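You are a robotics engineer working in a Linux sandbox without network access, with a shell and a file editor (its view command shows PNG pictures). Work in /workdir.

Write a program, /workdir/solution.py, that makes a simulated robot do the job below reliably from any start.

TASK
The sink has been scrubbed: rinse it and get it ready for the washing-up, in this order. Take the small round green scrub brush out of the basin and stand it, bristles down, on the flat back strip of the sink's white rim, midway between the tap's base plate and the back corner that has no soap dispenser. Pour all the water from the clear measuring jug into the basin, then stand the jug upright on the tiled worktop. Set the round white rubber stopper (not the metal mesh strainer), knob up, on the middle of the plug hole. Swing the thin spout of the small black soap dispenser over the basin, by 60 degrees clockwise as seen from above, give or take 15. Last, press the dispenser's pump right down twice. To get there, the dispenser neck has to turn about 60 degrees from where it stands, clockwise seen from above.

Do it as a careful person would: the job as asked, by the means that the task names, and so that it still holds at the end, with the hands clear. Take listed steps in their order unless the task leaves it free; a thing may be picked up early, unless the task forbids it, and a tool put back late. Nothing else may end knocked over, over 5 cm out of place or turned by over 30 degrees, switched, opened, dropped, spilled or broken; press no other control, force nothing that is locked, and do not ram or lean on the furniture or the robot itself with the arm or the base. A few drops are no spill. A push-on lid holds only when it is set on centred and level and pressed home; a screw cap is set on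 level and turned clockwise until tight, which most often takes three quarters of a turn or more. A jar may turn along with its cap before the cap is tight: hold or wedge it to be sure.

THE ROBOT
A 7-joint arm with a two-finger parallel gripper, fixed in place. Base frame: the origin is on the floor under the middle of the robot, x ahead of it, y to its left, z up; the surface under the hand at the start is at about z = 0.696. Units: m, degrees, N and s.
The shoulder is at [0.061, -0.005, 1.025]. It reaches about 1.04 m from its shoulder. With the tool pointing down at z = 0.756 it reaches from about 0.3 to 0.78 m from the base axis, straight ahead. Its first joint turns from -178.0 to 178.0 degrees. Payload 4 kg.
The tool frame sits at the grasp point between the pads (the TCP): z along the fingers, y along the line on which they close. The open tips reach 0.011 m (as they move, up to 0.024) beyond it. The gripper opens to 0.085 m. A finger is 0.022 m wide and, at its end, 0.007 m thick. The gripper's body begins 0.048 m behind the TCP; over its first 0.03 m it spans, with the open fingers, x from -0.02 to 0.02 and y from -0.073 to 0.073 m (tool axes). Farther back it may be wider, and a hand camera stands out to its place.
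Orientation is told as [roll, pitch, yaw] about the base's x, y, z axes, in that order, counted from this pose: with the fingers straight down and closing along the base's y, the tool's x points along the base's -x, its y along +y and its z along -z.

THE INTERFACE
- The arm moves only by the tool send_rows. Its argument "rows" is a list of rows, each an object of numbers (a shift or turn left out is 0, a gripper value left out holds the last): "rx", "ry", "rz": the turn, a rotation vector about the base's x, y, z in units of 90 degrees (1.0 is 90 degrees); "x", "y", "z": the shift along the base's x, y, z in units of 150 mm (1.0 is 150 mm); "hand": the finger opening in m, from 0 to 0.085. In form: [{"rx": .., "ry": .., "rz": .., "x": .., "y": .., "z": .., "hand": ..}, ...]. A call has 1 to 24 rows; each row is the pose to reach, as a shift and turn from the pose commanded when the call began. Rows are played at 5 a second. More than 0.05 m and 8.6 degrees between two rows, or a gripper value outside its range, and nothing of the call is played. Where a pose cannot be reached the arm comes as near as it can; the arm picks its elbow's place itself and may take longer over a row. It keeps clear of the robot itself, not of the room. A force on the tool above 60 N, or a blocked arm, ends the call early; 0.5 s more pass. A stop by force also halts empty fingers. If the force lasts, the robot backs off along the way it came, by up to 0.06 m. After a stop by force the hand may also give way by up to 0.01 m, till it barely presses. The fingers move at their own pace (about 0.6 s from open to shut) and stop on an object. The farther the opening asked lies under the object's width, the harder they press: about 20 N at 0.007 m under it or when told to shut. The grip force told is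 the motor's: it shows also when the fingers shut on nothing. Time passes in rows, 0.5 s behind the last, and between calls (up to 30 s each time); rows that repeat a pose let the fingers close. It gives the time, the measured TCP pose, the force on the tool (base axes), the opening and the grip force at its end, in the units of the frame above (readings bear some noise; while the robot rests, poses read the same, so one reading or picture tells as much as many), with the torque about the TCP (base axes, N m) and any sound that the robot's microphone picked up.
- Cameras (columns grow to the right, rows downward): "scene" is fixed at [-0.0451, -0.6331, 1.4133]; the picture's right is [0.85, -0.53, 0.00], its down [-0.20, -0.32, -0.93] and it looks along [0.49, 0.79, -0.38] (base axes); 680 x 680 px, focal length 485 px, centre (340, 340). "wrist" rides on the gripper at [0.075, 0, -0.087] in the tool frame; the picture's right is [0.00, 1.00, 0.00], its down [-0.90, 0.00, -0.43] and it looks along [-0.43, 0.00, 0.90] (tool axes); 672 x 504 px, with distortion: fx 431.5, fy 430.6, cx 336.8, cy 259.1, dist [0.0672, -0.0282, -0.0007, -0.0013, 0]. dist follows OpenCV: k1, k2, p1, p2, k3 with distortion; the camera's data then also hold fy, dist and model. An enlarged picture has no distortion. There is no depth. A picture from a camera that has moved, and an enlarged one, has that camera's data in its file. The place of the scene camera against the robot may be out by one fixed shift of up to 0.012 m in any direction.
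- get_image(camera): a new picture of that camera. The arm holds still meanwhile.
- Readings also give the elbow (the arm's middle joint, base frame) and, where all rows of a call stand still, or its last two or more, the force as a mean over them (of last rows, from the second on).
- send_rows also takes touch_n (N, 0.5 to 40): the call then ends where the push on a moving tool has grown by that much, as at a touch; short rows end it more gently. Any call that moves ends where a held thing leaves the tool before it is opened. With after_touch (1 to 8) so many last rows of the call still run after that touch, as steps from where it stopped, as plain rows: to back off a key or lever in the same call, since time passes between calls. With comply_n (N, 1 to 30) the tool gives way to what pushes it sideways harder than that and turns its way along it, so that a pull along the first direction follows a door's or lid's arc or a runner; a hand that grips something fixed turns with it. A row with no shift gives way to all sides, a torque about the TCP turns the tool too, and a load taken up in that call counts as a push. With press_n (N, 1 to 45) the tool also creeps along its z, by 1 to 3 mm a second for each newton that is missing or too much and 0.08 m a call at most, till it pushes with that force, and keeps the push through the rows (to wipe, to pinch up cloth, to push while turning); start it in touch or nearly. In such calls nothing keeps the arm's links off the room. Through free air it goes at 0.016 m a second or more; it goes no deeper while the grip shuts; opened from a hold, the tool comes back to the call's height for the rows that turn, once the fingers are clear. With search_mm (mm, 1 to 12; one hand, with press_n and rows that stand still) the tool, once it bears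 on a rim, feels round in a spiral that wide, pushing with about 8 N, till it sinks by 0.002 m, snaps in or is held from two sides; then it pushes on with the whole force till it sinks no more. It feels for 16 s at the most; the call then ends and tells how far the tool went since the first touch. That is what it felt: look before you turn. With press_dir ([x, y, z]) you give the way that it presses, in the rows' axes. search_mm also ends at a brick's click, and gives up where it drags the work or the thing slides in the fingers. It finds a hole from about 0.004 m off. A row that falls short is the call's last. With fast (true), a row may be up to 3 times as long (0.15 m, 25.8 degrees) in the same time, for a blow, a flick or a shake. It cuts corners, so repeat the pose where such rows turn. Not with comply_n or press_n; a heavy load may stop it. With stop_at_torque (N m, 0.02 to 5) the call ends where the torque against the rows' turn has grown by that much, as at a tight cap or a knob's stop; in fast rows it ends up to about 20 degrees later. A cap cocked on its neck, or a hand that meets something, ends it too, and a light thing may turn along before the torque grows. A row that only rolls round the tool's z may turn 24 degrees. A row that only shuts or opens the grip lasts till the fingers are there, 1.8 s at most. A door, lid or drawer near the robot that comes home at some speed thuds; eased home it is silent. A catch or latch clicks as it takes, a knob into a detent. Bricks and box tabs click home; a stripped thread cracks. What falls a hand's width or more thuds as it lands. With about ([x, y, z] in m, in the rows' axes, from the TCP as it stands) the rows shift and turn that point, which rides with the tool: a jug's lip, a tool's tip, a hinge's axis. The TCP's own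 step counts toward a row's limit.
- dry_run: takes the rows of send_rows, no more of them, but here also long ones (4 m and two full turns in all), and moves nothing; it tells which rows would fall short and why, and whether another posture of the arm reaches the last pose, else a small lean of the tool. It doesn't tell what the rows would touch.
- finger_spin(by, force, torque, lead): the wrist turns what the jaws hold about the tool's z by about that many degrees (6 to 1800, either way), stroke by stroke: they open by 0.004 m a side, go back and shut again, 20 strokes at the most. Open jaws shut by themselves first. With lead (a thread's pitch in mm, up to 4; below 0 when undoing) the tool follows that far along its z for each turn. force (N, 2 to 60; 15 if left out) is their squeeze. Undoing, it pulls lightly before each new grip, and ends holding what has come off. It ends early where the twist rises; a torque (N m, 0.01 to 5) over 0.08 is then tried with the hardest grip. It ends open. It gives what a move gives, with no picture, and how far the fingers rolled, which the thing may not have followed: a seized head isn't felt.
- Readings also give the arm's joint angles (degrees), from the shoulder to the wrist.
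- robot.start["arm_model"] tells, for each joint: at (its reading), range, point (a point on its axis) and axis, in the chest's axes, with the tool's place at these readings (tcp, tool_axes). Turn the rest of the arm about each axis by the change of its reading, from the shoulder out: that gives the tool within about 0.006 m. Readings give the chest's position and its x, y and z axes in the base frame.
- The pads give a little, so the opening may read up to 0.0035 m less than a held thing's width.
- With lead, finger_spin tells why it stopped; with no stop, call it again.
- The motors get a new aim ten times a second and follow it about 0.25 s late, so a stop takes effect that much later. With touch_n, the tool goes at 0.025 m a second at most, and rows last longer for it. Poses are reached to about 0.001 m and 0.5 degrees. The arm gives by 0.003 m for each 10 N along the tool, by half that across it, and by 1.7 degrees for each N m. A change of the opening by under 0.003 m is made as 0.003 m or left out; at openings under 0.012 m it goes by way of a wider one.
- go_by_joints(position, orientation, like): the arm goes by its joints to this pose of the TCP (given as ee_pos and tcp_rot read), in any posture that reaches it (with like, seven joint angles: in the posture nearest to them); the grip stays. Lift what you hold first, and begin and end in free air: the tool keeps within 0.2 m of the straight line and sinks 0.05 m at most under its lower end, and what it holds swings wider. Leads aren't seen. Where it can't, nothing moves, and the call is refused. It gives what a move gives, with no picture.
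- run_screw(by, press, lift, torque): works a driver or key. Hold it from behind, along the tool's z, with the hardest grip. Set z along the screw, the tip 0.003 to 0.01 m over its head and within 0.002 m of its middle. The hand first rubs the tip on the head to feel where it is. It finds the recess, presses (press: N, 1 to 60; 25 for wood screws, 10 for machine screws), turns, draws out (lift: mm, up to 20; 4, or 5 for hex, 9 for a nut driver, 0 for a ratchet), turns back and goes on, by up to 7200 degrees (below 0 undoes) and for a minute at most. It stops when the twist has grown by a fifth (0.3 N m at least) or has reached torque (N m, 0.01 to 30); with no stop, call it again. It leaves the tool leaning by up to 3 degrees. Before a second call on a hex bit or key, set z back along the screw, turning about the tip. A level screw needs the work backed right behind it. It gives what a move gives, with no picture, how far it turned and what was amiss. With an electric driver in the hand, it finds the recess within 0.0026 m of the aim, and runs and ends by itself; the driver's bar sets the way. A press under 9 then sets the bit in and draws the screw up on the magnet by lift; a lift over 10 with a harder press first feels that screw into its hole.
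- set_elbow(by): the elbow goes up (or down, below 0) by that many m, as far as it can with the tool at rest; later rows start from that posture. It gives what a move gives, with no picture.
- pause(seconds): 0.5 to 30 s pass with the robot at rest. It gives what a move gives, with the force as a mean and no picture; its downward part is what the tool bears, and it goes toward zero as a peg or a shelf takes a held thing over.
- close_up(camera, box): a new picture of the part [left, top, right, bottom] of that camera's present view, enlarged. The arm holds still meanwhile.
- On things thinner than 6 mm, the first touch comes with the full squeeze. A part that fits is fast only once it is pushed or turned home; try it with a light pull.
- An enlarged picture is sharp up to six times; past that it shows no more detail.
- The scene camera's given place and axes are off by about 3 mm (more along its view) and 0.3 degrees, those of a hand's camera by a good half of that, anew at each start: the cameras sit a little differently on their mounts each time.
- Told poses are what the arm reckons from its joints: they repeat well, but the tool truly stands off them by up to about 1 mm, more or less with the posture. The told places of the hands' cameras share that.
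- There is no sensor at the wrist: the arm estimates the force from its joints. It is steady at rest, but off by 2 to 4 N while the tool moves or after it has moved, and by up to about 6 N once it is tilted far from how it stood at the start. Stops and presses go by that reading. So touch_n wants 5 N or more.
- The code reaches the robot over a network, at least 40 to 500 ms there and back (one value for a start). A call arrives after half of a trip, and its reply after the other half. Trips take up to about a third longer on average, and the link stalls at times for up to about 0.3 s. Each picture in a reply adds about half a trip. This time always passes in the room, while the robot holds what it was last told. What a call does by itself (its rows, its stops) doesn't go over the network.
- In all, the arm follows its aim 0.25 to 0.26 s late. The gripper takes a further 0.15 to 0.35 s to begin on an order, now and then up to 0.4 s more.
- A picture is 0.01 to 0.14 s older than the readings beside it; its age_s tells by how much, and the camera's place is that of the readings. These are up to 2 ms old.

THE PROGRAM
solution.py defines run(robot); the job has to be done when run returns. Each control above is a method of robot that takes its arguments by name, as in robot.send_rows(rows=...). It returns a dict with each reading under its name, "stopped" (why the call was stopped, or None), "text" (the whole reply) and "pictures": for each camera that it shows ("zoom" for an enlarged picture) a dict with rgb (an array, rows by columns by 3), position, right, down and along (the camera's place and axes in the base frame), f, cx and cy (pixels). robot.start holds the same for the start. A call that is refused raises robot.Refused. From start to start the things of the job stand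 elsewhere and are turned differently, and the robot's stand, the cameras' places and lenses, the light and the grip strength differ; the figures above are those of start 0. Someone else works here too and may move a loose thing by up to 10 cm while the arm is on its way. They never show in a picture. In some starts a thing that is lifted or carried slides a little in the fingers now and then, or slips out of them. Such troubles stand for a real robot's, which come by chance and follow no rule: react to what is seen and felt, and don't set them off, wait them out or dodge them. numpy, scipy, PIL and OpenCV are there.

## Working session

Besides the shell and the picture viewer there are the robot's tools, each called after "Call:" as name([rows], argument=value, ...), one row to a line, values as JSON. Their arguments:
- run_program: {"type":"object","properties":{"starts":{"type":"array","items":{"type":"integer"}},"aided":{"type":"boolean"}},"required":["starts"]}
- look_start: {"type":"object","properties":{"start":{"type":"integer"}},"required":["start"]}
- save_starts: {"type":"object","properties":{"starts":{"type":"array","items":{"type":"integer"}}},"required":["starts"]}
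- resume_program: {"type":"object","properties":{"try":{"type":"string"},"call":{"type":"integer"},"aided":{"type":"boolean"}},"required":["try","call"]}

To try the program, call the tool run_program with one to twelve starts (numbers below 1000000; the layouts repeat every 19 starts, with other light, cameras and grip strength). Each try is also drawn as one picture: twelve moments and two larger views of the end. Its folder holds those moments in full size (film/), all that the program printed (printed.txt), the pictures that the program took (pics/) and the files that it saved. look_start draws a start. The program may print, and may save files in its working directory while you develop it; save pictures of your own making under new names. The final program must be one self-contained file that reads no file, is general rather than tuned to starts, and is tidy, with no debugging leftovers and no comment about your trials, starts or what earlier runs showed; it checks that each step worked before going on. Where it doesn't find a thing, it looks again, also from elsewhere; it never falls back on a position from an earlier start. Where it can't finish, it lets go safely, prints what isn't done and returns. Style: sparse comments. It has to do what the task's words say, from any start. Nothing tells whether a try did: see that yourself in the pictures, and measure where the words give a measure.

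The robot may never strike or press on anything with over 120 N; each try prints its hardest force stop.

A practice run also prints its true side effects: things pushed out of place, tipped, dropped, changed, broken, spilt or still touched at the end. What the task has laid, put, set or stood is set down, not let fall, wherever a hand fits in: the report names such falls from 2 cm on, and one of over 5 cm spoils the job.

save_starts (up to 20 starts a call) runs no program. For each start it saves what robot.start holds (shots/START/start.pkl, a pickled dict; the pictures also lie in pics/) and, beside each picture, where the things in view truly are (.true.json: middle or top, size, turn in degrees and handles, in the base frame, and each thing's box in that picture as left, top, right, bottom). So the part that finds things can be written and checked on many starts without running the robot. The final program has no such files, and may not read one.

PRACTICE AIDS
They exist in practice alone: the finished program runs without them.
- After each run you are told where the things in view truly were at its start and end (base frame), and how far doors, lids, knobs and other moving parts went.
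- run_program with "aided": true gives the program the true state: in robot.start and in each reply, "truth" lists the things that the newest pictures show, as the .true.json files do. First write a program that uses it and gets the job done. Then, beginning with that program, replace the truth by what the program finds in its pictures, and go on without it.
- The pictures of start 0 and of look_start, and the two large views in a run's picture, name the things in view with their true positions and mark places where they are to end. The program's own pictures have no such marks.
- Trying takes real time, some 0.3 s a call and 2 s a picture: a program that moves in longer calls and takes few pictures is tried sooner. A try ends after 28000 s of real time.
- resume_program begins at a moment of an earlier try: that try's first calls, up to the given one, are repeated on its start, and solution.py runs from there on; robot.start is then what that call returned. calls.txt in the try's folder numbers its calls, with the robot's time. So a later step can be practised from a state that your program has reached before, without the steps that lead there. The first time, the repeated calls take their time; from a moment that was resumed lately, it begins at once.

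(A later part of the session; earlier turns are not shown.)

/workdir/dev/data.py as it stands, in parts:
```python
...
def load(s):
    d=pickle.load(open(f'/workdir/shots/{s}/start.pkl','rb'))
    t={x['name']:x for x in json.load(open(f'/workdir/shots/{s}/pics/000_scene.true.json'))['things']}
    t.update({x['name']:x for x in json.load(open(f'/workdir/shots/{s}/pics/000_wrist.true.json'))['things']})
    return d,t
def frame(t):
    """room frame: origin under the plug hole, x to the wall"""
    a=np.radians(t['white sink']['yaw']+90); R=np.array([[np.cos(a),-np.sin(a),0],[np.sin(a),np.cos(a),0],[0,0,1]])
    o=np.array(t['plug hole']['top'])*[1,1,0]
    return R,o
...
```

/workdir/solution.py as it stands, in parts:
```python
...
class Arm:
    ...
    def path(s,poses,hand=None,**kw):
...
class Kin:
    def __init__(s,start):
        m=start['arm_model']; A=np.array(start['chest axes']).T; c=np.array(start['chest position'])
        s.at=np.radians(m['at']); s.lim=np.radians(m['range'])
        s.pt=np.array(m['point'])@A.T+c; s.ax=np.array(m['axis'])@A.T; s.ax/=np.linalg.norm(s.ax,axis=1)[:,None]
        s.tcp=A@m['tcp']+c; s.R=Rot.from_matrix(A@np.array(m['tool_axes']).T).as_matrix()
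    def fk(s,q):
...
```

View /workdir/my/a.jpg

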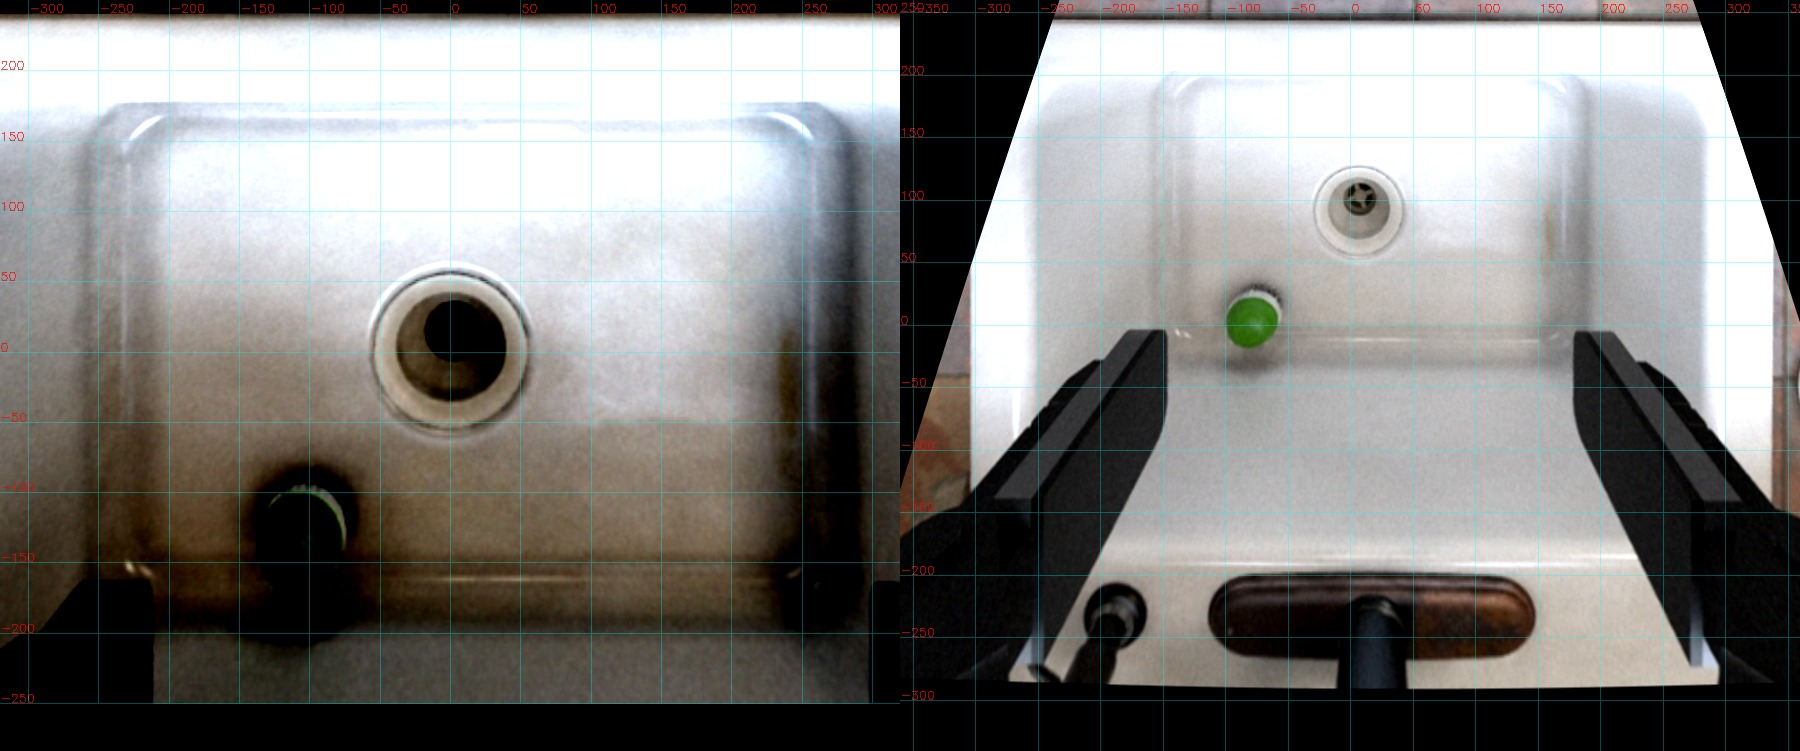

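```bash
cd /workdir && cat > dev/a_base.py <<'EOF'
"""Rinse the sink and make it ready: brush, jug, stopper, soap dispenser.

Places are in the sink's frame unless said otherwise: the origin lies on the floor
under the plug hole, x points to the wall, y to the left, z up. Units: m, degrees, N.
"""
import cv2
import numpy as np
from scipy import ndimage, optimize
from scipy.spatial.transform import Rotation

X, Y, Z = np.eye(3)

# The sink and its fittings.
FLOOR_Z, TOP_Z, RIM_Z = 0.696, 0.903, 0.915
RIM = (-0.243, 0.319, -0.305, 0.342)
BASIN = (-0.178, 0.172, -0.24, 0.272)
TAP = np.array([0.238, 0.019])
PLATE_HALF = (0.034, 0.131)
PUMP = np.array([0.237, -0.188])
PUMP_TOP = 0.98


class Unfinished(Exception):
    """A step cannot be completed."""


# ---------------------------------------------------------------- geometry

def unit(v):
    v = np.asarray(v, float)
    return v / np.linalg.norm(v, axis=-1, keepdims=True)


def turn(axis, degrees):
    return Rotation.from_rotvec(unit(axis) * np.radians(degrees)).as_matrix()


def heading(degrees):
    a = np.radians(degrees)
    return np.stack([np.cos(a), np.sin(a), np.zeros_like(a)], -1)


def bearing(v):
    return float(np.degrees(np.arctan2(v[1], v[0])))


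def wrap(degrees):
    return (degrees + 180.0) % 360.0 - 180.0


def at_height(xy, z):
    return np.array([xy[0], xy[1], z], float)


def apart(a, b):
    return float(np.hypot(a[0] - b[0], a[1] - b[1]))


def hand_axes(toward, lean, flip=False):
    """Tool axes with the fingers leaning from straight down toward a heading.

    The camera rides on the side the fingers point to, or with flip on the other side.
    """
    axes = turn(Z, toward) @ turn(Y, -lean) @ np.diag([1.0, -1.0, -1.0])
    return axes @ turn(Z, 180) if flip else axes


def between(a, b, step=0.03, turn_step=6.0):
    """Poses (position, axes) on the straight way from a to b, a itself left out."""
    swing = Rotation.from_matrix(b[1] @ a[1].T).as_rotvec()
    count = int(np.ceil(max(np.linalg.norm(b[0] - a[0]) / step,
                            np.degrees(np.linalg.norm(swing)) / turn_step, 1e-6)))
    share = np.arange(1, count + 1)[:, None] / count
    return list(zip(a[0] + share * (b[0] - a[0]), Rotation.from_rotvec(share * swing).as_matrix() @ a[1]))


def through(poses, step=0.03, turn_step=6.0):
    way = [poses[0]]
    for a, b in zip(poses, poses[1:]):
        way += between(a, b, step, turn_step)
    return way


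def shifted(pose, by):
    return pose[0] + by, pose[1]


def turned(pose, rotation, about):
    return about + rotation @ (pose[0] - about), rotation @ pose[1]


class Frame:
    """The sink's frame as it lies in the robot's base frame."""

    def __init__(self, x=0.0, y=0.0, yaw=0.0):
        self.origin, self.yaw, self.axes = np.array([x, y, 0.0]), yaw, turn(Z, yaw)

    def to_base(self, points):
        return np.asarray(points, float) @ self.axes.T + self.origin

    def from_base(self, points):
        return (np.asarray(points, float) - self.origin) @ self.axes

    def moved(self, dx, dy, dyaw):
        return Frame(*self.to_base([dx, dy, 0.0])[:2], self.yaw + dyaw)


EOF
cat > dev/b_plan.py <<'EOF'
# ---------------------------------------------------------------- arm and room

def box_distance(points, box):
    box = np.asarray(box, points.dtype)
    over = np.maximum(box[0::2] - points, points - box[1::2])
    outside = np.maximum(over, 0)
    deepest = np.maximum(np.maximum(over[..., 0], over[..., 1]), over[..., 2])
    return np.sqrt(np.einsum('...i,...i', outside, outside)) + np.minimum(deepest, 0)


def rod_distance(points, a, b, radius):
    a, b = np.asarray(a, points.dtype), np.asarray(b, points.dtype)
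    along, offset = b - a, points - a
    share = np.clip(np.einsum('...i,...i', offset, along) / np.einsum('...i,...i', along, along), 0, 1)
    offset = offset - share[..., None] * along
    return np.sqrt(np.einsum('...i,...i', offset, offset)) - radius


class Room:
    """Distances to the space that the arm has to keep out of."""

    CORNER = np.array([-0.9, -0.9, 0.6])
    CELL = 0.0125
    SHAPE = (116, 164, 104)
    BLOCKS = [
        (0.345, 1.0, -2.0, 2.0, 0.0, 3.0),       # wall
        (0.315, 1.0, -2.0, 0.5, 1.27, 1.32),     # window sill
        (-0.39, 1.0, 0.43, 2.0, 0.0, RIM_Z),     # deep part of the worktop
        (-0.16, 0.32, -2.0, -0.45, 0.0, 1.05),   # dish rack
        (0.2, 0.35, 0.46, 0.85, 0.0, 1.2),       # bottles
        (0.06, 0.35, 0.65, 2.0, 0.0, 1.01),      # mug and glass
        (-0.17, 0.1, 0.7, 2.0, 0.0, 0.97),       # strainer and dishes
        (-0.12, 0.2, 0.5, 0.8, 0.0, 0.94),       # sponge and scourers
    ]

    def __init__(self):
        grid = (np.moveaxis(np.indices(self.SHAPE), 0, -1) * self.CELL + self.CORNER).astype(np.float32)
        hollow = np.array(BASIN + (FLOOR_Z, 3.0)) + np.array([1, -1, 1, -1, 1, 0]) * 0.03
        near = np.maximum(box_distance(grid, (-0.3, 1.0, -2.0, 2.0, 0.0, RIM_Z)),
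                          0.03 - box_distance(grid, hollow))
        for block in self.BLOCKS:
            near = np.minimum(near, box_distance(grid, block))
        arch = [(TAP[0] - 0.105 + 0.105 * np.cos(a), TAP[1], 1.235 + 0.105 * np.sin(a))
                for a in np.radians(np.arange(0, 181, 30))]
        line = [at_height(TAP, 1.1)] + arch
        rods = [(a, b, 0.017) for a, b in zip(line, line[1:])]
        rods += [(arch[-1], at_height(arch[-1], 1.165), 0.024),
                 (at_height(TAP, RIM_Z), at_height(TAP, 1.1), 0.033),
                 (at_height(TAP, 1.026), at_height(TAP - (0, 0.07), 1.026), 0.024),
                 (at_height(TAP - (0, 0.075), 1.04), at_height(TAP + (0.065, -0.09), 1.115), 0.014)]
        for rod in rods:
            near = np.minimum(near, rod_distance(grid, *rod))
        self.field = near
        self.things = {}

    def distance(self, points, ignore=()):
        cells = np.moveaxis((points - self.CORNER) / self.CELL, -1, 0)
        near = ndimage.map_coordinates(self.field, cells, order=1, mode='nearest')
        for name, (xy, radius, top) in self.things.items():
            if name not in ignore:
                side = np.hypot(points[..., 0] - xy[0], points[..., 1] - xy[1]) - radius
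                above = points[..., 2] - top
                near = np.minimum(near, np.hypot(np.maximum(side, 0), np.maximum(above, 0))
                                  + np.minimum(np.maximum(side, above), 0))
        return near


class Arm:
    """Kinematics for many postures at once (radians, base frame), with the arm as spheres."""

    HAND = np.array([
        (0, 0.05, -0.035, 0.02), (0, -0.05, -0.035, 0.02), (0, 0.05, -0.065, 0.024),
        (0, -0.05, -0.065, 0.024), (0, 0, -0.085, 0.036), (0, 0, -0.12, 0.045),
        (0, 0, -0.16, 0.043), (0, 0, -0.2, 0.042), (0, 0, -0.24, 0.042), (0, 0, -0.275, 0.048),
        (-0.04, 0, -0.105, 0.03), (0.082, 0, -0.103, 0.027), (0.058, 0.028, -0.158, 0.028),
        (0.058, -0.028, -0.158, 0.028)])
    TIPS = np.array([(0, 0.047, 0, 0.014), (0, -0.047, 0, 0.014), (0, 0, 0.01, 0.014)])
    MAST = ((-0.052, 0.175, 0.7), (-0.052, 0.175, 1.5), 0.03)
    HEAD = (-0.12, 0.05, 0.06, 0.29, 1.44, 1.59)

    def __init__(self, start):
        model, chest = start['arm_model'], np.array(start['chest axes']).T
        self.rest = np.radians(model['at'])
        self.low, self.high = np.radians(model['range']).T
        self.points = np.array(model['point']) @ chest.T + start['chest position']
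        self.axes = unit(np.array(model['axis']) @ chest.T)
        self.tcp = chest @ model['tcp'] + start['chest position']
        self.tool = Rotation.from_matrix(chest @ np.array(model['tool_axes']).T).as_matrix()
        self.skew = np.cross(self.axes[:, None], np.eye(3)[None]).transpose(0, 2, 1)
        self.shoulder = at_height(self.points[0], self.points[1][2])
        elbow, wrist = self.points[3], self.points[5]
        self.upper, self.fore = np.linalg.norm(elbow - self.shoulder), np.linalg.norm(wrist - elbow)
        self.hand_length = np.linalg.norm(self.tcp - wrist)
        self.tool_at_zero = self.forward(np.zeros((1, 7)))[1][0]

    def forward(self, q):
        """Tool position and axes, and each joint's point and axis."""
        angle = (q - self.rest)[..., None, None]
        steps = np.eye(3) + np.sin(angle) * self.skew + (1 - np.cos(angle)) * (self.skew @ self.skew)
        points, axes = np.empty((2, len(q), 7, 3))
        points[:, 0], axes[:, 0], rotation = self.points[0], self.axes[0], steps[:, 0]
        for i in range(1, 7):
            points[:, i] = points[:, i - 1] + rotation @ (self.points[i] - self.points[i - 1])
            axes[:, i] = rotation @ self.axes[i]
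            rotation = rotation @ steps[:, i]
        return points[:, 6] + rotation @ (self.tcp - self.points[6]), rotation @ self.tool, points, axes

    def track(self, q, position, rotation, rounds=2):
        """Least joint motion to nearby poses, as the arm makes it; also the miss that is left."""
        for i in range(rounds + 1):
            p, r, points, axes = self.forward(q)
            miss = np.hstack([position - p, 0.5 * np.cross(r, rotation, axis=1).sum(2)])
            if i == rounds:
                return q, np.linalg.norm(miss, axis=1)
            jacobian = np.concatenate([np.cross(axes, p[:, None] - points), axes], 2)
            square = jacobian.transpose(0, 2, 1) @ jacobian + 2e-5 * np.eye(6)
            q = q + (jacobian @ np.linalg.solve(square, miss[..., None]))[..., 0]

    def postures(self, position, rotation, swivels=np.arange(-84, 85, 14)):
        """Postures for poses, over the elbow's swivel; returns each one's pose index too."""
        index = np.repeat(np.arange(len(position)), len(swivels))
        swivel = np.radians(np.tile(swivels, len(position)))[:, None]
        line = (position - self.hand_length * rotation[:, :, 2] - self.shoulder)[index]
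        reach = np.linalg.norm(line, axis=1, keepdims=True)
        along = line / reach
        side = unit(np.cross(Z, along))
        cosine = np.clip((self.upper ** 2 + reach ** 2 - self.fore ** 2) / (2 * self.upper * reach), -1, 0.9999)
        out = np.cos(swivel) * np.cross(along, side) + np.sin(swivel) * side
        upper = cosine * along + np.sqrt(1 - cosine ** 2) * out
        fore = unit(line - self.upper * upper)
        hinge = unit(np.cross(upper, fore))
        bend = np.arccos(np.clip((upper * fore).sum(1), -1, 1))

        def both(m):
            a, c = np.arctan2(m[:, 1, 2], m[:, 0, 2]), np.arctan2(m[:, 2, 1], -m[:, 2, 0])
            b = np.arccos(np.clip(m[:, 2, 2], -1, 1))
            return np.stack([a, b, c], 1), np.stack([a + np.pi, -b, c + np.pi], 1)

        upper_axes = np.stack([np.cross(hinge, upper), hinge, upper], 2)
        fore_axes = np.stack([np.cross(hinge, fore), hinge, fore], 2)
        rest = fore_axes.transpose(0, 2, 1) @ rotation[index] @ self.tool_at_zero.T
        q = np.vstack([np.column_stack([s * (1, 1, -1), bend, w * (-1, 1, -1)])
                       for s in both(upper_axes) for w in both(rest)])
        q, index = (q + np.pi) % (2 * np.pi) - np.pi, np.tile(index, 4)
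        keep = (self.slack(q) > -3) & (np.abs(q[:, 0]) < 2.4)
        q, index = q[keep], index[keep]
        q, miss = self.track(q, position[index], rotation[index], 3)
        return q[miss < 1e-3], index[miss < 1e-3]

    def slack(self, q):
        """Degrees left to the nearest joint limit."""
        return np.degrees(np.minimum(q - self.low, self.high - q).min(1))

    def spheres(self, q, extra):
        """Centres and radii of the arm's spheres, and how clear it is of the robot itself."""
        p, r, points, axes = self.forward(q)
        elbow, wrist = points[:, 3], points[:, 5]
        links = [(self.shoulder + s * (elbow - self.shoulder), 0.07) for s in (0.3, 0.55, 0.8)]
        links += [(elbow + s * axes[:, 3], 0.058) for s in (-0.025, 0.025)]
        links += [(elbow + s * (wrist - elbow), radius) for s, radius in
                  ((0.2, 0.065), (0.38, 0.052), (0.54, 0.045), (0.68, 0.044), (0.84, 0.052))]
        links += [(wrist + s * axes[:, 5], 0.045) for s in (-0.026, 0.026)]
        hand = np.vstack([self.HAND, extra])
        centres = np.concatenate([np.stack([c for c, _ in links], 1),
                                  p[:, None] + hand[:, :3] @ r.transpose(0, 2, 1)], 1)
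        radii = np.r_[[radius for _, radius in links], hand[:, 3]]
        own = np.minimum(rod_distance(centres, *self.MAST), box_distance(centres, self.HEAD)) - radii
        outer = centres[:, 10:]
        trunk = np.minimum(rod_distance(outer, at_height(self.shoulder, 0.5), self.shoulder, 0.075),
                           rod_distance(outer, self.shoulder, elbow[:, None], 0.065)) - radii[10:]
        return centres, radii, np.minimum(own.min(1), trunk.min(1)) + 0.01


NOTHING = np.zeros((0, 4))


class Planner:
    """Picks postures and ways that keep clear of the room and of the joint limits."""

    def __init__(self, start):
        self.arm, self.room, self.sink = Arm(start), Room(), Frame()
        self.random = np.random.default_rng(0)

    def clearance(self, q, extra=NOTHING, ignore=()):
        centres, radii, own = self.arm.spheres(q, extra)
        return np.minimum((self.room.distance(self.sink.from_base(centres), ignore) - radii).min(1), own)

    def pose(self, q):
        p, r, _, _ = self.arm.forward(q[None])
        return self.sink.from_base(p[0]), self.sink.axes.T @ r[0]

    def choose(self, ways, now, costs=None, extra=NOTHING, ignore=(), from_here=False, least=(0.006, 4.0)):
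        """The best of these ways (lists of poses) and the posture to begin it in, or None."""
        length = max(map(len, ways))
        padded = [way + way[-1:] * (length - len(way)) for way in ways]
        position = self.sink.to_base([[pose[0] for pose in way] for way in padded])
        rotation = self.sink.axes @ np.array([[pose[1] for pose in way] for way in padded])
        if from_here:
            first, index = np.tile(now, (len(ways), 1)), np.arange(len(ways))
        else:
            first, index = self.arm.postures(position[:, 0], rotation[:, 0])
        q, clear, slack = first, np.full(len(first), 0.045), np.full(len(first), 20.0)
        for i in range(length):
            before = q
            q, miss = self.arm.track(q, position[index, i], rotation[index, i])
            slack = np.minimum(slack, self.arm.slack(q))
            clear = np.minimum(clear, self.clearance(q, extra, ignore))
            keep = ((miss < 2e-3) & (np.abs(q - before).max(1) < 0.4)
                    & (clear > least[0]) & (slack > least[1]))
            q, first, index, clear, slack = q[keep], first[keep], index[keep], clear[keep], slack[keep]
            if not len(q):
                return None
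        cost = 3 * (1 - clear / 0.045) ** 2 + 3 * (1 - slack / 20) ** 2 + 0.12 * np.abs(first - now).sum(1)
        if costs is not None:
            cost = cost + np.asarray(costs)[index]
        best = np.argmin(cost)
        return Choice(index[best], first[best], cost[best], clear[best], slack[best])

    def route(self, begin, end):
        """Postures from begin to end with free straight joint moves between them, or None."""
        ends = np.array([begin, end])
        room_at_ends = self.clearance(ends, Arm.TIPS) - 0.004

        def free(a, b):
            q = np.linspace(a, b, int(np.abs(b - a).max() / 0.03) + 2)
            away = np.linalg.norm(q[:, None] - ends, axis=2)
            need = np.minimum((room_at_ends + 0.04 * np.maximum(away - 0.15, 0)).min(1), 0.035)
            return (self.clearance(q, Arm.TIPS) > need).all()

        def branch(tree, i):
            return [] if i < 0 else branch(tree, tree[i][1]) + [tree[i][0]]

        def nearest(tree, q):
            return int(np.argmin(np.linalg.norm(np.array([node for node, _ in tree]) - q, axis=1)))

        if free(begin, end):
            return [begin, end]
        low = np.maximum(ends.min(0) - 0.9, self.arm.low + 0.12)
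        high = np.minimum(ends.max(0) + 0.9, self.arm.high - 0.12)
        trees, found = ([(begin, -1)], [(end, -1)]), None
        for i in range(5000):
            grown, other = trees[i % 2], trees[1 - i % 2]
            aim = self.random.uniform(low, high)
            parent = nearest(grown, aim)
            node = grown[parent][0] + unit(aim - grown[parent][0]) * self.random.uniform(0.1, 0.7)
            if self.arm.slack(node[None])[0] > 5 and free(grown[parent][0], node):
                grown.append((node, parent))
                link = nearest(other, node)
                if free(node, other[link][0]):
                    found = (branch(grown, len(grown) - 1) + branch(other, link)[::-1])[::1 - 2 * (i % 2)]
                    break
        if found is None:
            return None
        for _ in range(60):
            i, j = np.sort(self.random.choice(len(found) - 1, 2, replace=False))
            a, b = (found[k] + self.random.random() * (found[k + 1] - found[k]) for k in (i, j))
            if free(a, b):
                found = found[:i + 1] + [a, b] + found[j + 1:]
        route, i = [begin], 0
        while i < len(found) - 1:
            i = next(j for j in range(len(found) - 1, i, -1) if j == i + 1 or free(found[i], found[j]))
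            route.append(found[i])
        return route


EOF
sed -i 's/^import cv2$/from collections import namedtuple\n\nimport cv2/; s/^class Unfinished(Exception):/Choice = namedtuple("Choice", "index posture cost clearance slack")\n\n\nclass Unfinished(Exception):/' dev/a_base.py
cat > dev/c_move.py <<'EOF'
# ---------------------------------------------------------------- motion

class Slipped(Exception):
    """What the hand held has left it."""


class Hand:
    """Moves the tool, with poses given in the sink's frame."""

    DOWN = np.diag([-1.0, 1.0, -1.0])

    def __init__(self, robot, planner):
        self.robot, self.planner, self.state = robot, planner, robot.start
        self.aim = self.base_pose()

    def base_pose(self):
        axes = Rotation.from_euler('xyz', self.state['tcp_rot'], degrees=True).as_matrix() @ self.DOWN
        return np.array(self.state['ee_pos']), axes

    @property
    def pose(self):
        (position, axes), sink = self.base_pose(), self.planner.sink
        return sink.from_base(position), sink.axes.T @ axes

    @property
    def target(self):
        sink = self.planner.sink
        return sink.from_base(self.aim[0]), sink.axes.T @ self.aim[1]

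    @property
    def posture(self):
        return np.radians(self.state['joint angles'])

    @property
    def gap(self):
        return self.state['finger_gap']

    @property
    def force(self):
        return np.array(self.state['force']) @ self.planner.sink.axes

    def take(self, reply):
        self.state = reply
        trace(self, reply)  # DEV
        return reply

    def follow(self, poses, opening=None, **options):
        """Plays poses as rows; returns why it stopped early, or None."""
        sink = self.planner.sink
        for i in range(0, len(poses), 24):
            rows = []
            for position, axes in poses[i:i + 24]:
                aim = sink.to_base(position), sink.axes @ axes
                swing = Rotation.from_matrix(aim[1] @ self.aim[1].T).as_rotvec() / (np.pi / 2)
                row = dict(zip(('x', 'y', 'z', 'rx', 'ry', 'rz'), np.r_[(aim[0] - self.aim[0]) / 0.15, swing].tolist()))
                rows.append(row if opening is None else dict(row, hand=float(opening)))
            stopped = self.take(self.robot.send_rows(rows=rows, **options))['stopped']
            if not stopped and np.linalg.norm(self.base_pose()[0] - aim[0]) > 0.015:
                stopped = 'fell short'
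            self.aim = self.base_pose() if stopped else aim
            if stopped:
                return stopped
        return None

    def move(self, *poses, step=0.03, turn_step=6.0, **options):
        return self.follow(through([self.target, *poses], step, turn_step)[1:], **options)

    def grip(self, opening):
        return self.follow([self.target] * 2, opening)

    def rest(self, seconds):
        self.take(self.robot.pause(seconds=seconds))

    def travel(self, posture):
        """Goes to a posture through free air, in short joint moves."""
        for _ in range(4):
            route = self.planner.route(self.posture, posture)
            if route is None:
                break
            stops = [q for a, b in zip(route, route[1:]) for q in
                     np.linspace(a, b, int((np.abs(b - a) / (0.6, 0.5, 0.7, 0.6, 0.9, 0.7, 1.6)).max()) + 2)[1:]]
            if all(self.hop(q) for q in stops):
                return True
        return False

    def hop(self, q):
        position, axes, _, _ = self.planner.arm.forward(q[None])
        angles = Rotation.from_matrix(axes[0] @ self.DOWN).as_euler('xyz', degrees=True)
        try:
            reply = self.take(self.robot.go_by_joints(position=position[0].tolist(), orientation=angles.tolist(),
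                                                      like=np.degrees(q).tolist()))
        except self.robot.Refused as refusal:
            log('refused', refusal, np.degrees(q).round())  # DEV
            return False
        arrived = not reply['stopped'] and np.linalg.norm(self.base_pose()[0] - position[0]) < 0.005
        self.aim = (position[0], axes[0]) if arrived else self.base_pose()
        log('   hop off', np.degrees(self.posture - q).round())  # DEV
        return arrived and np.abs(self.posture - q).max() < 0.35


EOF
cat > dev/dbg.py <<'EOF'
import pickle, time, re
np.set_printoptions(precision=4, suppress=True, linewidth=160)
TRUTH = {}
SHOTS = []
def log(*a): print(*a, flush=True)
def trace(hand, r):
    for t in r.get('truth', []) or []: TRUTH[t['name']] = t
    p, R = hand.pose
    extra = [l for l in r['text'].split('\n') if not re.match(r'(clock|ee_pos|tcp_rot|force:|ft_torque|finger_gap|grip_force|joint|elbow|chest)', l)]
    log(' t', r['clock'], p.round(4), 'z', R[:, 2].round(2), 'q', np.round(r['joint angles']).astype(int), 'F', hand.force.round(1), 'T', r['ft_torque'], 'gap', r['finger_gap'], r['grip_force'], r['stopped'] or '', extra or '')
def true_frame(start):
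    for t in start['truth']: TRUTH[t['name']] = t
    return Frame(*TRUTH['plug hole']['top'][:2], TRUTH['white sink']['yaw'] + 90)
def true_jug(sink):
    t = TRUTH['measuring jug']; yaw = t['yaw'] - sink.yaw
    return sink.from_base(t['centre']) - 0.014 * heading(yaw), yaw
def scene_zoom(robot, sink, P, size):
    ref = robot.start['pictures']['scene']; d = sink.to_base(P) - ref['position']; z = d @ ref['along']
    u = ref['cx'] + ref['f'] * (d @ ref['right']) / z; v = ref['cy'] + ref['f'] * (d @ ref['down']) / z; h = ref['f'] * size / z / 2
    r = robot.close_up(camera='scene', box=[int(max(0, u - h)), int(max(0, v - h)), int(min(680, u + h)), int(min(680, v + h))])
    for t in r.get('truth', []) or []: TRUTH[t['name']] = t
    return r


EOF
cat > dev/e3.py <<'EOF'
MODE='G1'; LEAN=40; SQUEEZE=0.001
def run(robot):
    pl=Planner(robot.start); pl.sink=true_frame(robot.start); h=Hand(robot,pl)
    c,yaw=true_jug(pl.sink); d=heading(yaw)
    pl.room.things['jug']=(c,.11,1.05)
    def report(tag):
        scene_zoom(robot,pl.sink,h.pose[0]-d*.05,.4); t=TRUTH['measuring jug']; log(tag,pl.sink.from_base(t['centre']),t['yaw'],t['tilt'],t['foot_top_z'])
    for mode,lean,sq in [('G1',40,0.0),('G1',40,0.001),('G1',70,0.001),('G4',0,0.001)]:
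        log('=====',mode,lean,sq)
        c,yaw=true_jug(pl.sink); d=heading(yaw)
        ways=[]
        for flip in (False,True):
            if mode=='G1':
                R=hand_axes(yaw+180,lean,flip); g=(at_height(c+d*.092,1.015 if lean<60 else 1.0),R)
            else:
                R=hand_axes(yaw+90,0,flip); g=(at_height(c+d*.078,1.008),R)
            ways.append(through([shifted(g,-R[:,2]*.07),g,shifted(g,Z*.03)]))
        t=time.time(); ch=pl.choose(ways,h.posture,ignore=('jug',)); log(ch,time.time()-t)
        if ch is None: continue
        w=ways[ch.index]; g=shifted(w[-1],-Z*.03)
        log(h.travel(ch.posture))
        h.move(g,touch_n=8); h.grip(sq); h.rest(.5); report('gripped')
        h.move(shifted(g,Z*.03),step=.01); h.rest(1); report('lifted')
        h.rest(5); report('held')
        h.move(shifted(g,Z*.0),step=.005,touch_n=8); h.grip(.085); h.move(w[0]); report('released')
EOF
cat dev/a_base.py dev/dbg.py dev/b_plan.py dev/c_move.py dev/e3.py > solution.py
cat > dev/t1.py <<'EOF'
exec(open('solution.py').read())
import sys; sys.path.insert(0,'dev'); import data
d,t=data.load(10); d['truth']=list(t.values())
t0=time.time(); pl=Planner(d); print(time.time()-t0); pl.sink=true_frame(d)
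now=np.radians(d['joint angles']); print(pl.clearance(now[None]),pl.arm.upper,pl.arm.fore,pl.arm.hand_length)
p,R,_,_=pl.arm.forward(now[None]); q,i=pl.arm.postures(p,R); print(np.degrees(q).round())
EOF
python3 dev/t1.py
```

```text
1.6857452392578125
[0.0202] 0.42081908294546005 0.314387696367751 0.3095002907914745
[[  16.   34.  -86.   55.   38.  116.   98.]
 [  18.   29.  -72.   55.   29.  112.  104.]
 [  23.   23.  -54.   56.   20.  109.  112.]
 [  34.   19.  -30.   56.   10.  107.  120.]
 [  52.   17.    0.   57.   -0.  107.  128.]
 [  71.   17.   31.   58.   -9.  107.  136.]
 [  84.   20.   55.   58.  -18.  109.  143.]
 [  92.   25.   74.   58.  -26.  112.  151.]
 [  94.   31.   89.   59.  -35.  116.  158.]
 [  16.   34.  -86.   55. -142. -116.  -82.]
 [  18.   29.  -72.   55. -151. -112.  -76.]
 [  23.   23.  -54.   56. -160. -109.  -68.]
 [  34.   19.  -30.   56. -170. -107.  -60.]
 [  71.   17.   31.   58.  171. -107.  -45.]
 [  85.   20.   55.   58.  162. -109.  -37.]
 [  92.   25.   74.   58.  154. -112.  -29.]
 [  94.   31.   89.   58.  145. -116.  -22.]
 [-112.  -18. -149.   56.  -10.  108.  139.]
 [-100.  -22. -125.   56.  -19.  110.  146.]
 [ -94.  -27. -107.   55.  -28.  113.  153.]
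 [ -92.  -32.  -93.   55.  -37.  117.  159.]
 [-112.  -18. -149.   56.  170. -108.  -41.]
 [-100.  -22. -125.   56.  161. -110.  -34.]
 [ -94.  -27. -107.   55.  152. -113.  -27.]
 [ -92.  -32.  -93.   55.  143. -117.  -21.]]
```

Call:
run_program(starts=[10], aided=true)

```text
start 10: the program ran to its end; ended at 122 s after 64 calls; force stops 0; side effects: none; picture: runs/004_start10/film.png
truly, at the start (base frame, m): palm scrub brush middle [0.657, -0.078, 0.723], turned -82.0 degrees; sink ledge top [0.782, 0.275, 0.915], turned -90.0 degrees; measuring jug middle [0.275, 0.568, 0.975], turned -151.0 degrees; white sink middle [0.606, 0.049, 0.673], turned -90.0 degrees; rubber sink stopper middle [0.59, 0.46, 0.917], turned -90.0 degrees; plug hole top [0.533, 0.031, 0.696], turned -90.0 degrees; soap pump middle [0.766, -0.159, 0.961], slid to -0.0 (shut 0.0, open 0.013); sponge middle [0.465, 0.56, 0.919]; tap spout middle [0.66, 0.05, 1.256], turned to 0.0 degrees (shut 0.0, open 55.0)
truly, at the end (base frame, m): palm scrub brush middle [0.657, -0.078, 0.723], turned -82.0 degrees; sink ledge top [0.782, 0.275, 0.915], turned -90.0 degrees; measuring jug middle [0.274, 0.569, 0.975], turned -151.0 degrees; white sink middle [0.606, 0.049, 0.673], turned -90.0 degrees; rubber sink stopper middle [0.59, 0.46, 0.917], turned -90.0 degrees; plug hole top [0.533, 0.031, 0.696], turned -90.0 degrees; soap pump middle [0.766, -0.159, 0.961], slid to -0.0 (shut 0.0, open 0.013); sponge middle [0.465, 0.56, 0.919]; mesh sink strainer middle [0.425, 0.788, 0.918], turned -90.0 degrees; dish brush middle [0.585, 0.675, 0.923], turned -86.0 degrees
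truly, parts that move: soap pump slides from 0 (shut) to 13 (open) mm: -0 at the start, -0 to -0 on the way, -0 at the end; tap spout turns from 0 (shut) to 55 (open) degrees: 0 at the start, 0 to 0 on the way, 0 at the end
F [ 0.4 -1.  -0.4] T [0.31, -0.34, 0.43] gap 0.0852 0.0  
   hop off [ 0. -1.  1. -0. -1. -1.  0.]
 t 91.1 [-0.421   0.5378  1.0528] z [ 0.69  0.29 -0.67] q [ 82  40 -48  81  74  92  33] F [ 0.8 -0.1 -0.8] T [0.25, -0.02, 0.31] gap 0.0852 0.1  
   hop off [ 1. -0.  1. -0. -1. -0.  0.]
 t 92.7 [-0.4058  0.5172  1.0696] z [ 0.6   0.16 -0.79] q [ 78  37 -47  74  63  94  30] F [ 0.2  0.9 -1.6] T [-0.11, -0.21, 0.16] gap 0.0852 0.0  
   hop off [-0.  0. -1. -0.  0.  1. -0.]
 t 94.7 [-0.3989  0.5032  1.1037] z [ 0.34  0.08 -0.94] q [ 72  34 -44  62  43  95  28] F [ 0.3  0.  -1. ] T [0.09, -0.29, 0.3] gap 0.0852 0.2  
   hop off [-1.  0. -1. -0.  1.  0. -0.]
 t 96.8 [-0.3135  0.5082  1.0775] z [-0.  0. -1.] q [ 59  40 -37  49  23  97  33] F [ 0.5 -0.7 -0.5] T [0.22, -0.11, 0.04] gap 0.0852 0.1  
   hop off [ 0. -0.  1.  0. -1. -0.  0.]
True
 t 100.5 [-0.3139  0.5076  1.0074] z [-0.  0. -1.] q [ 57  41 -37  61  23  84  30] F [ 2.   0.1 -0.3] T [0.04, 0.2, 0.18] gap 0.0852 0.1  
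 t 103.0 [-0.3142  0.5078  1.0083] z [-0. -0. -1.] q [ 57  41 -37  60  23  85  31] F [1.9 0.8 0.2] T [0.1, 0.31, 0.02] gap 0.0504 43.7  ['mean force: [1.92, 0.71, 0.02]']
 t 104.3 [-0.3142  0.5077  1.0083] z [-0. -0. -1.] q [ 57  41 -37  60  23  85  31] F [ 2.   0.6 -0.1] T [0.12, 0.31, 0.04] gap 0.0504 44.1  ['mean force: [1.91, 0.66, 0.03]']
gripped [-0.26   0.537  0.976] -151.0 1 [0.902, 1.05]
 t 106.5 [-0.3148  0.508   1.0378] z [-0.  0. -1.] q [ 58  40 -37  56  23  89  32] F [ 1.5 -0.2 -5.1] T [-0.17, 0.4, 0.09] gap 0.0504 43.7  
 t 108.4 [-0.3144  0.5077  1.0375] z [-0.  0. -1.] q [ 58  40 -37  56  23  90  32] F [ 1.5 -0.4 -5.1] T [-0.18, 0.39, 0.08] gap 0.0504 44.3  ['mean force: [1.61, -0.41, -4.99]']
lifted [-0.26   0.538  1.005] -151.0 1 [0.931, 1.08]
 t 114.8 [-0.3144  0.5077  1.0375] z [-0.  0. -1.] q [ 58  40 -37  56  23  90  32] F [ 1.6 -0.6 -5. ] T [-0.17, 0.38, 0.06] gap 0.0504 43.5  ['mean force: [1.62, -0.44, -5.01]']
held [-0.26   0.538  1.005] -151.0 1 [0.931, 1.08]
 t 117.6 [-0.3142  0.5075  1.0082] z [ 0.  0. -1.] q [ 57  41 -37  61  23  85  31] F [ 1.5 -0.5 -3.8] T [0.03, 0.43, -0.08] gap 0.0504 43.4  
 t 119.4 [-0.3142  0.5075  1.0083] z [-0.  0. -1.] q [ 57  41 -37  61  23  85  31] F [ 1.5 -0.1 -0.8] T [0.2, 0.28, -0.02] gap 0.0852 0.0  ['mean force: [1.64, -0.15, -1.39]']
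 t 120.8 [-0.3139  0.5076  1.0785] z [-0.  0. -1.] q [ 59  40 -36  49  22  96  33] F [ 1.  -0.1 -1.1] T [0.22, 0.18, 0.04] gap 0.0852 0.1  
released [-0.259  0.538  0.975] -151.0 0 [0.903, 1.048]
```

```bash
cd /workdir && d=$(ls -d runs/* | tail -1) && grep -v "hop off" $d/printed.txt | cut -c1-230 | head -60; ls $d/pics
```

```text
===== G1 40 0.0
Choice(index=np.int64(1), posture=array([ 1.0469,  0.4969, -1.0303,  1.6324,  1.1518,  1.3913,  1.3115]), cost=np.float64(0.548630886843528), clearance=np.float64(0.045), slack=np.float64(20.0)) 0.01680588722229004
 t 3.7 [-0.2378  0.4187  1.1338] z [ 0.23  0.02 -0.97] q [ 55  24 -26  63  23  90 103] F [-0.8 -0.7  0.2] T [0.15, -0.21, 0.32] gap 0.0852 0.1  
 t 6.1 [-0.347   0.5559  1.1042] z [ 0.27  0.35 -0.9 ] q [ 57  32 -51  70  45  73  78] F [-0.4 -0.3 -0.1] T [0.01, -0.23, 0.01] gap 0.0852 0.1  
 t 7.7 [-0.4156  0.574   1.091 ] z [ 0.22  0.42 -0.88] q [ 58  34 -60  75  53  70  68] F [ 0.4 -0.6  1.1] T [0.13, -0.14, 0.02] gap 0.0852 0.1  
 t 9.5 [-0.3655  0.4777  1.0693] z [ 0.56  0.31 -0.76] q [ 60  28 -58  94  66  79  76] F [ 1.4 -0.2  0.3] T [0.27, -0.04, 0.39] gap 0.0852 0.0  
True
 t 13.2 [-0.3262  0.4987  1.014 ] z [ 0.56  0.31 -0.77] q [ 59  34 -54  96  72  73  72] F [ 0.4  0.  -0.5] T [0.26, -0.08, 0.23] gap 0.0852 0.1  
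 t 15.2 [-0.3261  0.4988  1.0148] z [ 0.56  0.31 -0.77] q [ 59  34 -54  96  72  73  72] F [-0.2  0.1 -1.1] T [0.3, -0.22, 0.1] gap 0.0216 44.8  ['mean force: [0.06, -0.02, -0.77]']
 t 16.6 [-0.3261  0.4988  1.0148] z [ 0.56  0.31 -0.77] q [ 59  34 -54  96  72  73  72] F [ 0.  -0.1 -0.9] T [0.3, -0.18, 0.13] gap 0.0216 44.4  ['mean force: [-0.15, 0.02, -0.94]']
gripped [-0.258  0.537  0.975] -151.0 0 [0.903, 1.048]
 t 18.9 [-0.3262  0.4987  1.0447] z [ 0.56  0.31 -0.77] q [ 58  31 -56  93  69  75  77] F [ 0.4 -1.  -4.1] T [0.03, 0.22, 0.1] gap 0.0216 44.6  
 t 20.7 [-0.3262  0.4987  1.0446] z [ 0.56  0.31 -0.77] q [ 58  31 -56  93  69  75  77] F [ 0.2 -0.9 -4.1] T [0.03, 0.2, 0.1] gap 0.0216 45.0  ['mean force: [0.23, -1.01, -3.93]']
lifted [-0.258  0.537  1.005] -151.0 0 [0.933, 1.078]
 t 27.1 [-0.3262  0.4987  1.0445] z [ 0.56  0.31 -0.77] q [ 58  31 -56  93  69  75  77] F [ 0.4 -1.  -3.7] T [0.0, 0.25, 0.1] gap 0.0216 44.9  ['mean force: [0.25, -0.99, -3.92]']
held [-0.258  0.537  1.005] -151.0 0 [0.932, 1.078]
 t 29.9 [-0.3266  0.4992  1.0151] z [ 0.56  0.31 -0.76] q [ 58  34 -56  96  72  74  72] F [ 0.5  0.1 -4.7] T [-0.02, 0.03, 0.11] gap 0.0216 44.7  
 t 31.7 [-0.3262  0.4993  1.0152] z [ 0.56  0.31 -0.77] q [ 58  34 -56  96  72  74  72] F [ 0.8 -0.1 -0.7] T [0.14, -0.24, 0.23] gap 0.0852 0.0  ['mean force: [0.68, -0.06, -1.39]']
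 t 33.2 [-0.3661  0.4768  1.069 ] z [ 0.56  0.31 -0.77] q [ 60  28 -59  94  66  79  75] F [ 1.1  0.1 -1.1] T [0.37, -0.15, 0.25] gap 0.0852 0.0  
released [-0.258  0.538  0.975] -151.0 0 [0.903, 1.048]
===== G1 40 0.001
Choice(index=np.int64(1), posture=array([ 1.0498,  0.4982, -1.027 ,  1.6293,  1.1519,  1.3912,  1.3129]), cost=np.float64(0.003069973660273235), clearance=np.float64(0.045), slack=np.float64(20.0)) 0.012386083602905273
 t 34.8 [-0.3655  0.4781  1.0683] z [ 0.56  0.31 -0.77] q [ 60  28 -59  93  66  80  75] F [ 1.3 -0.2 -1.4] T [0.29, -0.17, 0.33] gap 0.0848 0.1  
True
 t 38.4 [-0.326   0.4997  1.0142] z [ 0.56  0.31 -0.77] q [ 58  34 -55  96  72  73  73] F [-0.1 -0.2  0.1] T [0.16, -0.28, 0.24] gap 0.0852 0.1  
 t 40.5 [-0.326   0.4997  1.0147] z [ 0.56  0.31 -0.77] q [ 58  34 -55  96  72  73  73] F [-0.1 -0.3  0.3] T [0.24, -0.18, 0.25] gap 0.0216 44.4  ['mean force: [-0.25, -0.13, 0.31]']
 t 41.8 [-0.326   0.4997  1.0147] z [ 0.56  0.31 -0.77] q [ 58  34 -55  96  72  73  73] F [-0.3 -0.1  0.4] T [0.18, -0.22, 0.23] gap 0.0216 44.9  ['mean force: [-0.38, -0.26, 0.32]']
gripped [-0.258  0.538  0.975] -151.0 0 [0.903, 1.048]
 t 44.0 [-0.326   0.4999  1.0451] z [ 0.56  0.31 -0.77] q [ 58  32 -56  93  69  75  77] F [ 1.2 -0.7 -6. ] T [-0.02, 0.19, 0.12] gap 0.0216 44.7  
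 t 45.9 [-0.3262  0.5001  1.0448] z [ 0.56  0.31 -0.77] q [ 58  32 -56  93  69  75  77] F [ 1.  -0.6 -5.8] T [-0.03, 0.21, 0.15] gap 0.0216 45.3  ['mean force: [1.07, -0.79, -5.83]']
lifted [-0.258  0.538  1.005] -151.0 0 [0.932, 1.078]
 t 52.3 [-0.3262  0.5001  1.0448] z [ 0.56  0.31 -0.77] q [ 58  32 -56  93  69  75  77] F [ 1.  -0.8 -5.6] T [-0.04, 0.22, 0.14] gap 0.0216 45.5  ['mean force: [1.06, -0.77, -5.77]']
held [-0.258  0.538  1.005] -151.0 0 [0.932, 1.078]
 t 55.1 [-0.3263  0.4998  1.0152] z [ 0.56  0.31 -0.77] q [ 59  34 -54  96  72  73  73] F [ 1.4 -0.6 -2.9] T [0.08, 0.32, 0.27] gap 0.0216 44.7  
 t 57.1 [-0.3262  0.5004  1.015 ] z [ 0.56  0.31 -0.77] q [ 59  34 -54  96  71  73  73] F [ 1.8 -0.7 -0.2] T [0.06, 0.11, 0.17] gap 0.0852 0.1  ['mean force: [1.4, -0.64, -0.65]']
 t 58.5 [-0.3658  0.4777  1.0691] z [ 0.56  0.31 -0.77] q [ 60  28 -58  93  65  79  76] F [ 1.  -0.5 -0.4] T [0.09, -0.08, 0.33] gap 0.0852 0.1  
released [-0.258  0.538  0.975] -151.0 0 [0.903, 1.048]
===== G1 70 0.001
Choice(index=np.int64(1), posture=array([ 1.4559,  0.6967, -0.8044,  1.9752,  1.6104,  1.7049,  0.6225]), cost=np.float64(0.46436451797140577), clearance=np.float64(0.03522102241519404), slack=np.float64(19.31733808976439)) 0.0246
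 t 61.5 [-0.3901  0.4704  1.002 ] z [ 0.75  0.33 -0.57] q [ 80  37 -47 104  80  88  49] F [ 0.1 -1.1 -1.6] T [0.33, -0.41, 0.45] gap 0.0852 0.1  
 t 63.2 [-0.3838  0.4683  1.0239] z [ 0.82  0.46 -0.34] q [ 84  39 -44 113  92  96  35] F [ 1.3 -1.  -0.4] T [0.25, -0.28, 0.55] gap 0.0852 0.0  
True
 t 66.9 [-0.3261  0.5001  1.    ] z [ 0.82  0.46 -0.34] q [ 78  42 -41 112 100  90  36] F [ 1.  -0.1  0.5] T [0.07, -0.06, 0.32] gap 0.0852 0.0  
 t 69.2 [-0.3263  0.4999  1.0001] z [ 0.82  0.46 -0.34] q [ 78  42 -41 113 100  90  36] F [ 0.8 -0.4  1. ] T [0.02, -0.07, 0.24] gap 0.0216 45.3  ['mean force: [0.93, -0.18, 0.73]']
 t 70.5 [-0.3263  0.4999  1.0001] z [ 0.82  0.46 -0.34] q [ 78  42 -41 112 100  90  36] F [ 0.9 -0.1  0.7] T [0.12, -0.07, 0.27] gap 0.0216 44.9  ['mean force: [0.89, -0.29, 0.81]']
gripped [-0.258  0.538  0.975] -151.0 0 [0.903, 1.048]
 t 72.7 [-0.3261  0.5     1.0297] z [ 0.82  0.45 -0.35] q [ 77  38 -42 111  98  89  41] F [ 1.3  0.2 -4.4] T [-0.06, 0.46, 0.33] gap 0.0216 44.7  
 t 74.5 [-0.326   0.5001  1.0298] z [ 0.82  0.46 -0.35] q [ 77  38 -42 111  98  89  41] F [ 1.3  0.2 -4.5] T [-0.05, 0.48, 0.35] gap 0.0216 44.6  ['mean force: [1.33, 0.18, -4.5]']
lifted [-0.258  0.538  1.005] -151.0 0 [0.932, 1.078]
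 t 80.9 [-0.326   0.5001  1.0298] z [ 0.82  0.46 -0.35] q [ 77  38 -42 111  98  89  41] F [ 1.5  0.4 -4.6] T [-0.03, 0.46, 0.33] gap 0.0216 44.1  ['mean force: [1.36, 0.19, -4.55]']
held [-0.258  0.538  1.005] -151.0 0 [0.932, 1.078]
 t 83.7 [-0.3261  0.5005  1.0003] z [ 0.82  0.46 -0.34] q [ 78  42 -40 112 100  90  36] F [ 0.3 -1.5 -5.6] T [0.41, -0.18, 0.44] gap 0.0216 44.2  
 t 85.5 [-0.3261  0.5     1.0002] z [ 0.82  0.46 -0.34] q [ 78  42 -40 112 100  90  36] F [ 0.2 -1.  -1.2] T [0.4, -0.4, 0.41] gap 0.0852 0.2  ['mean force: [0.16, -1.24, -2.1]']
 t 87.0 [-0.3836  0.4677  1.0247] z [ 0.82  0.46 -0.34] q [ 85  39 -44 113  92  96  36] F [ 1.9 -0.4 -0.4] T [0.3, -0.06, 0.29] gap 0.0852 0.0  
released [-0.258  0.539  0.975] -151.0 0 [0.903, 1.048]
===== G4 0 0.001
Choice(index=np.int64(1), posture=array([ 1.0251,  0.7069, -0.6647,  0.8476,  0.4155,  1.691 ,  0.5675]), cost=np.float64(0.3560166416938935), clearance=np.float64(0.045), slack=np.float64(20.0)) 0.01964545249938965
 t 89.5 [-0.4037  0.5086  1.037 ] z [ 0.77  0.33 -0.54] q [ 83  39 -46  94  81  93  34] F [ 0.4 -1.  -0.4] T [0.31, -0.34, 0.43] gap 0.0852 0.0  
 t 91.1 [-0.421   0.5378  1.0528] z [ 0.69  0.29 -0.67] q [ 82  40 -48  81  74  92  33] F [ 0.8 -0.1 -0.8] T [0.25, -0.02, 0.31] gap 0.0852 0.1  
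 t 92.7 [-0.4058  0.5172  1.0696] z [ 0.6   0.16 -0.79] q [ 78  37 -47  74  63  94  30] F [ 0.2  0.9 -1.6] T [-0.11, -0.21, 0.16] gap 0.0852 0.0  
000_scene.json
000_scene.png
000_wrist.json
000_wrist.png
010_zoom.json
010_zoom.png
014_zoom.json
014_zoom.png
017_zoom.json
017_zoom.png
022_zoom.json
022_zoom.png
028_zoom.json
028_zoom.png
032_zoom.json
032_zoom.png
035_zoom.json
035_zoom.png
040_zoom.json
040_zoom.png
047_zoom.json
047_zoom.png
051_zoom.json
051_zoom.png
054_zoom.json
054_zoom.png
059_zoom.json
059_zoom.png
070_zoom.json
070_zoom.png
074_zoom.json
074_zoom.png
077_zoom.json
077_zoom.png
082_zoom.json
082_zoom.png
```

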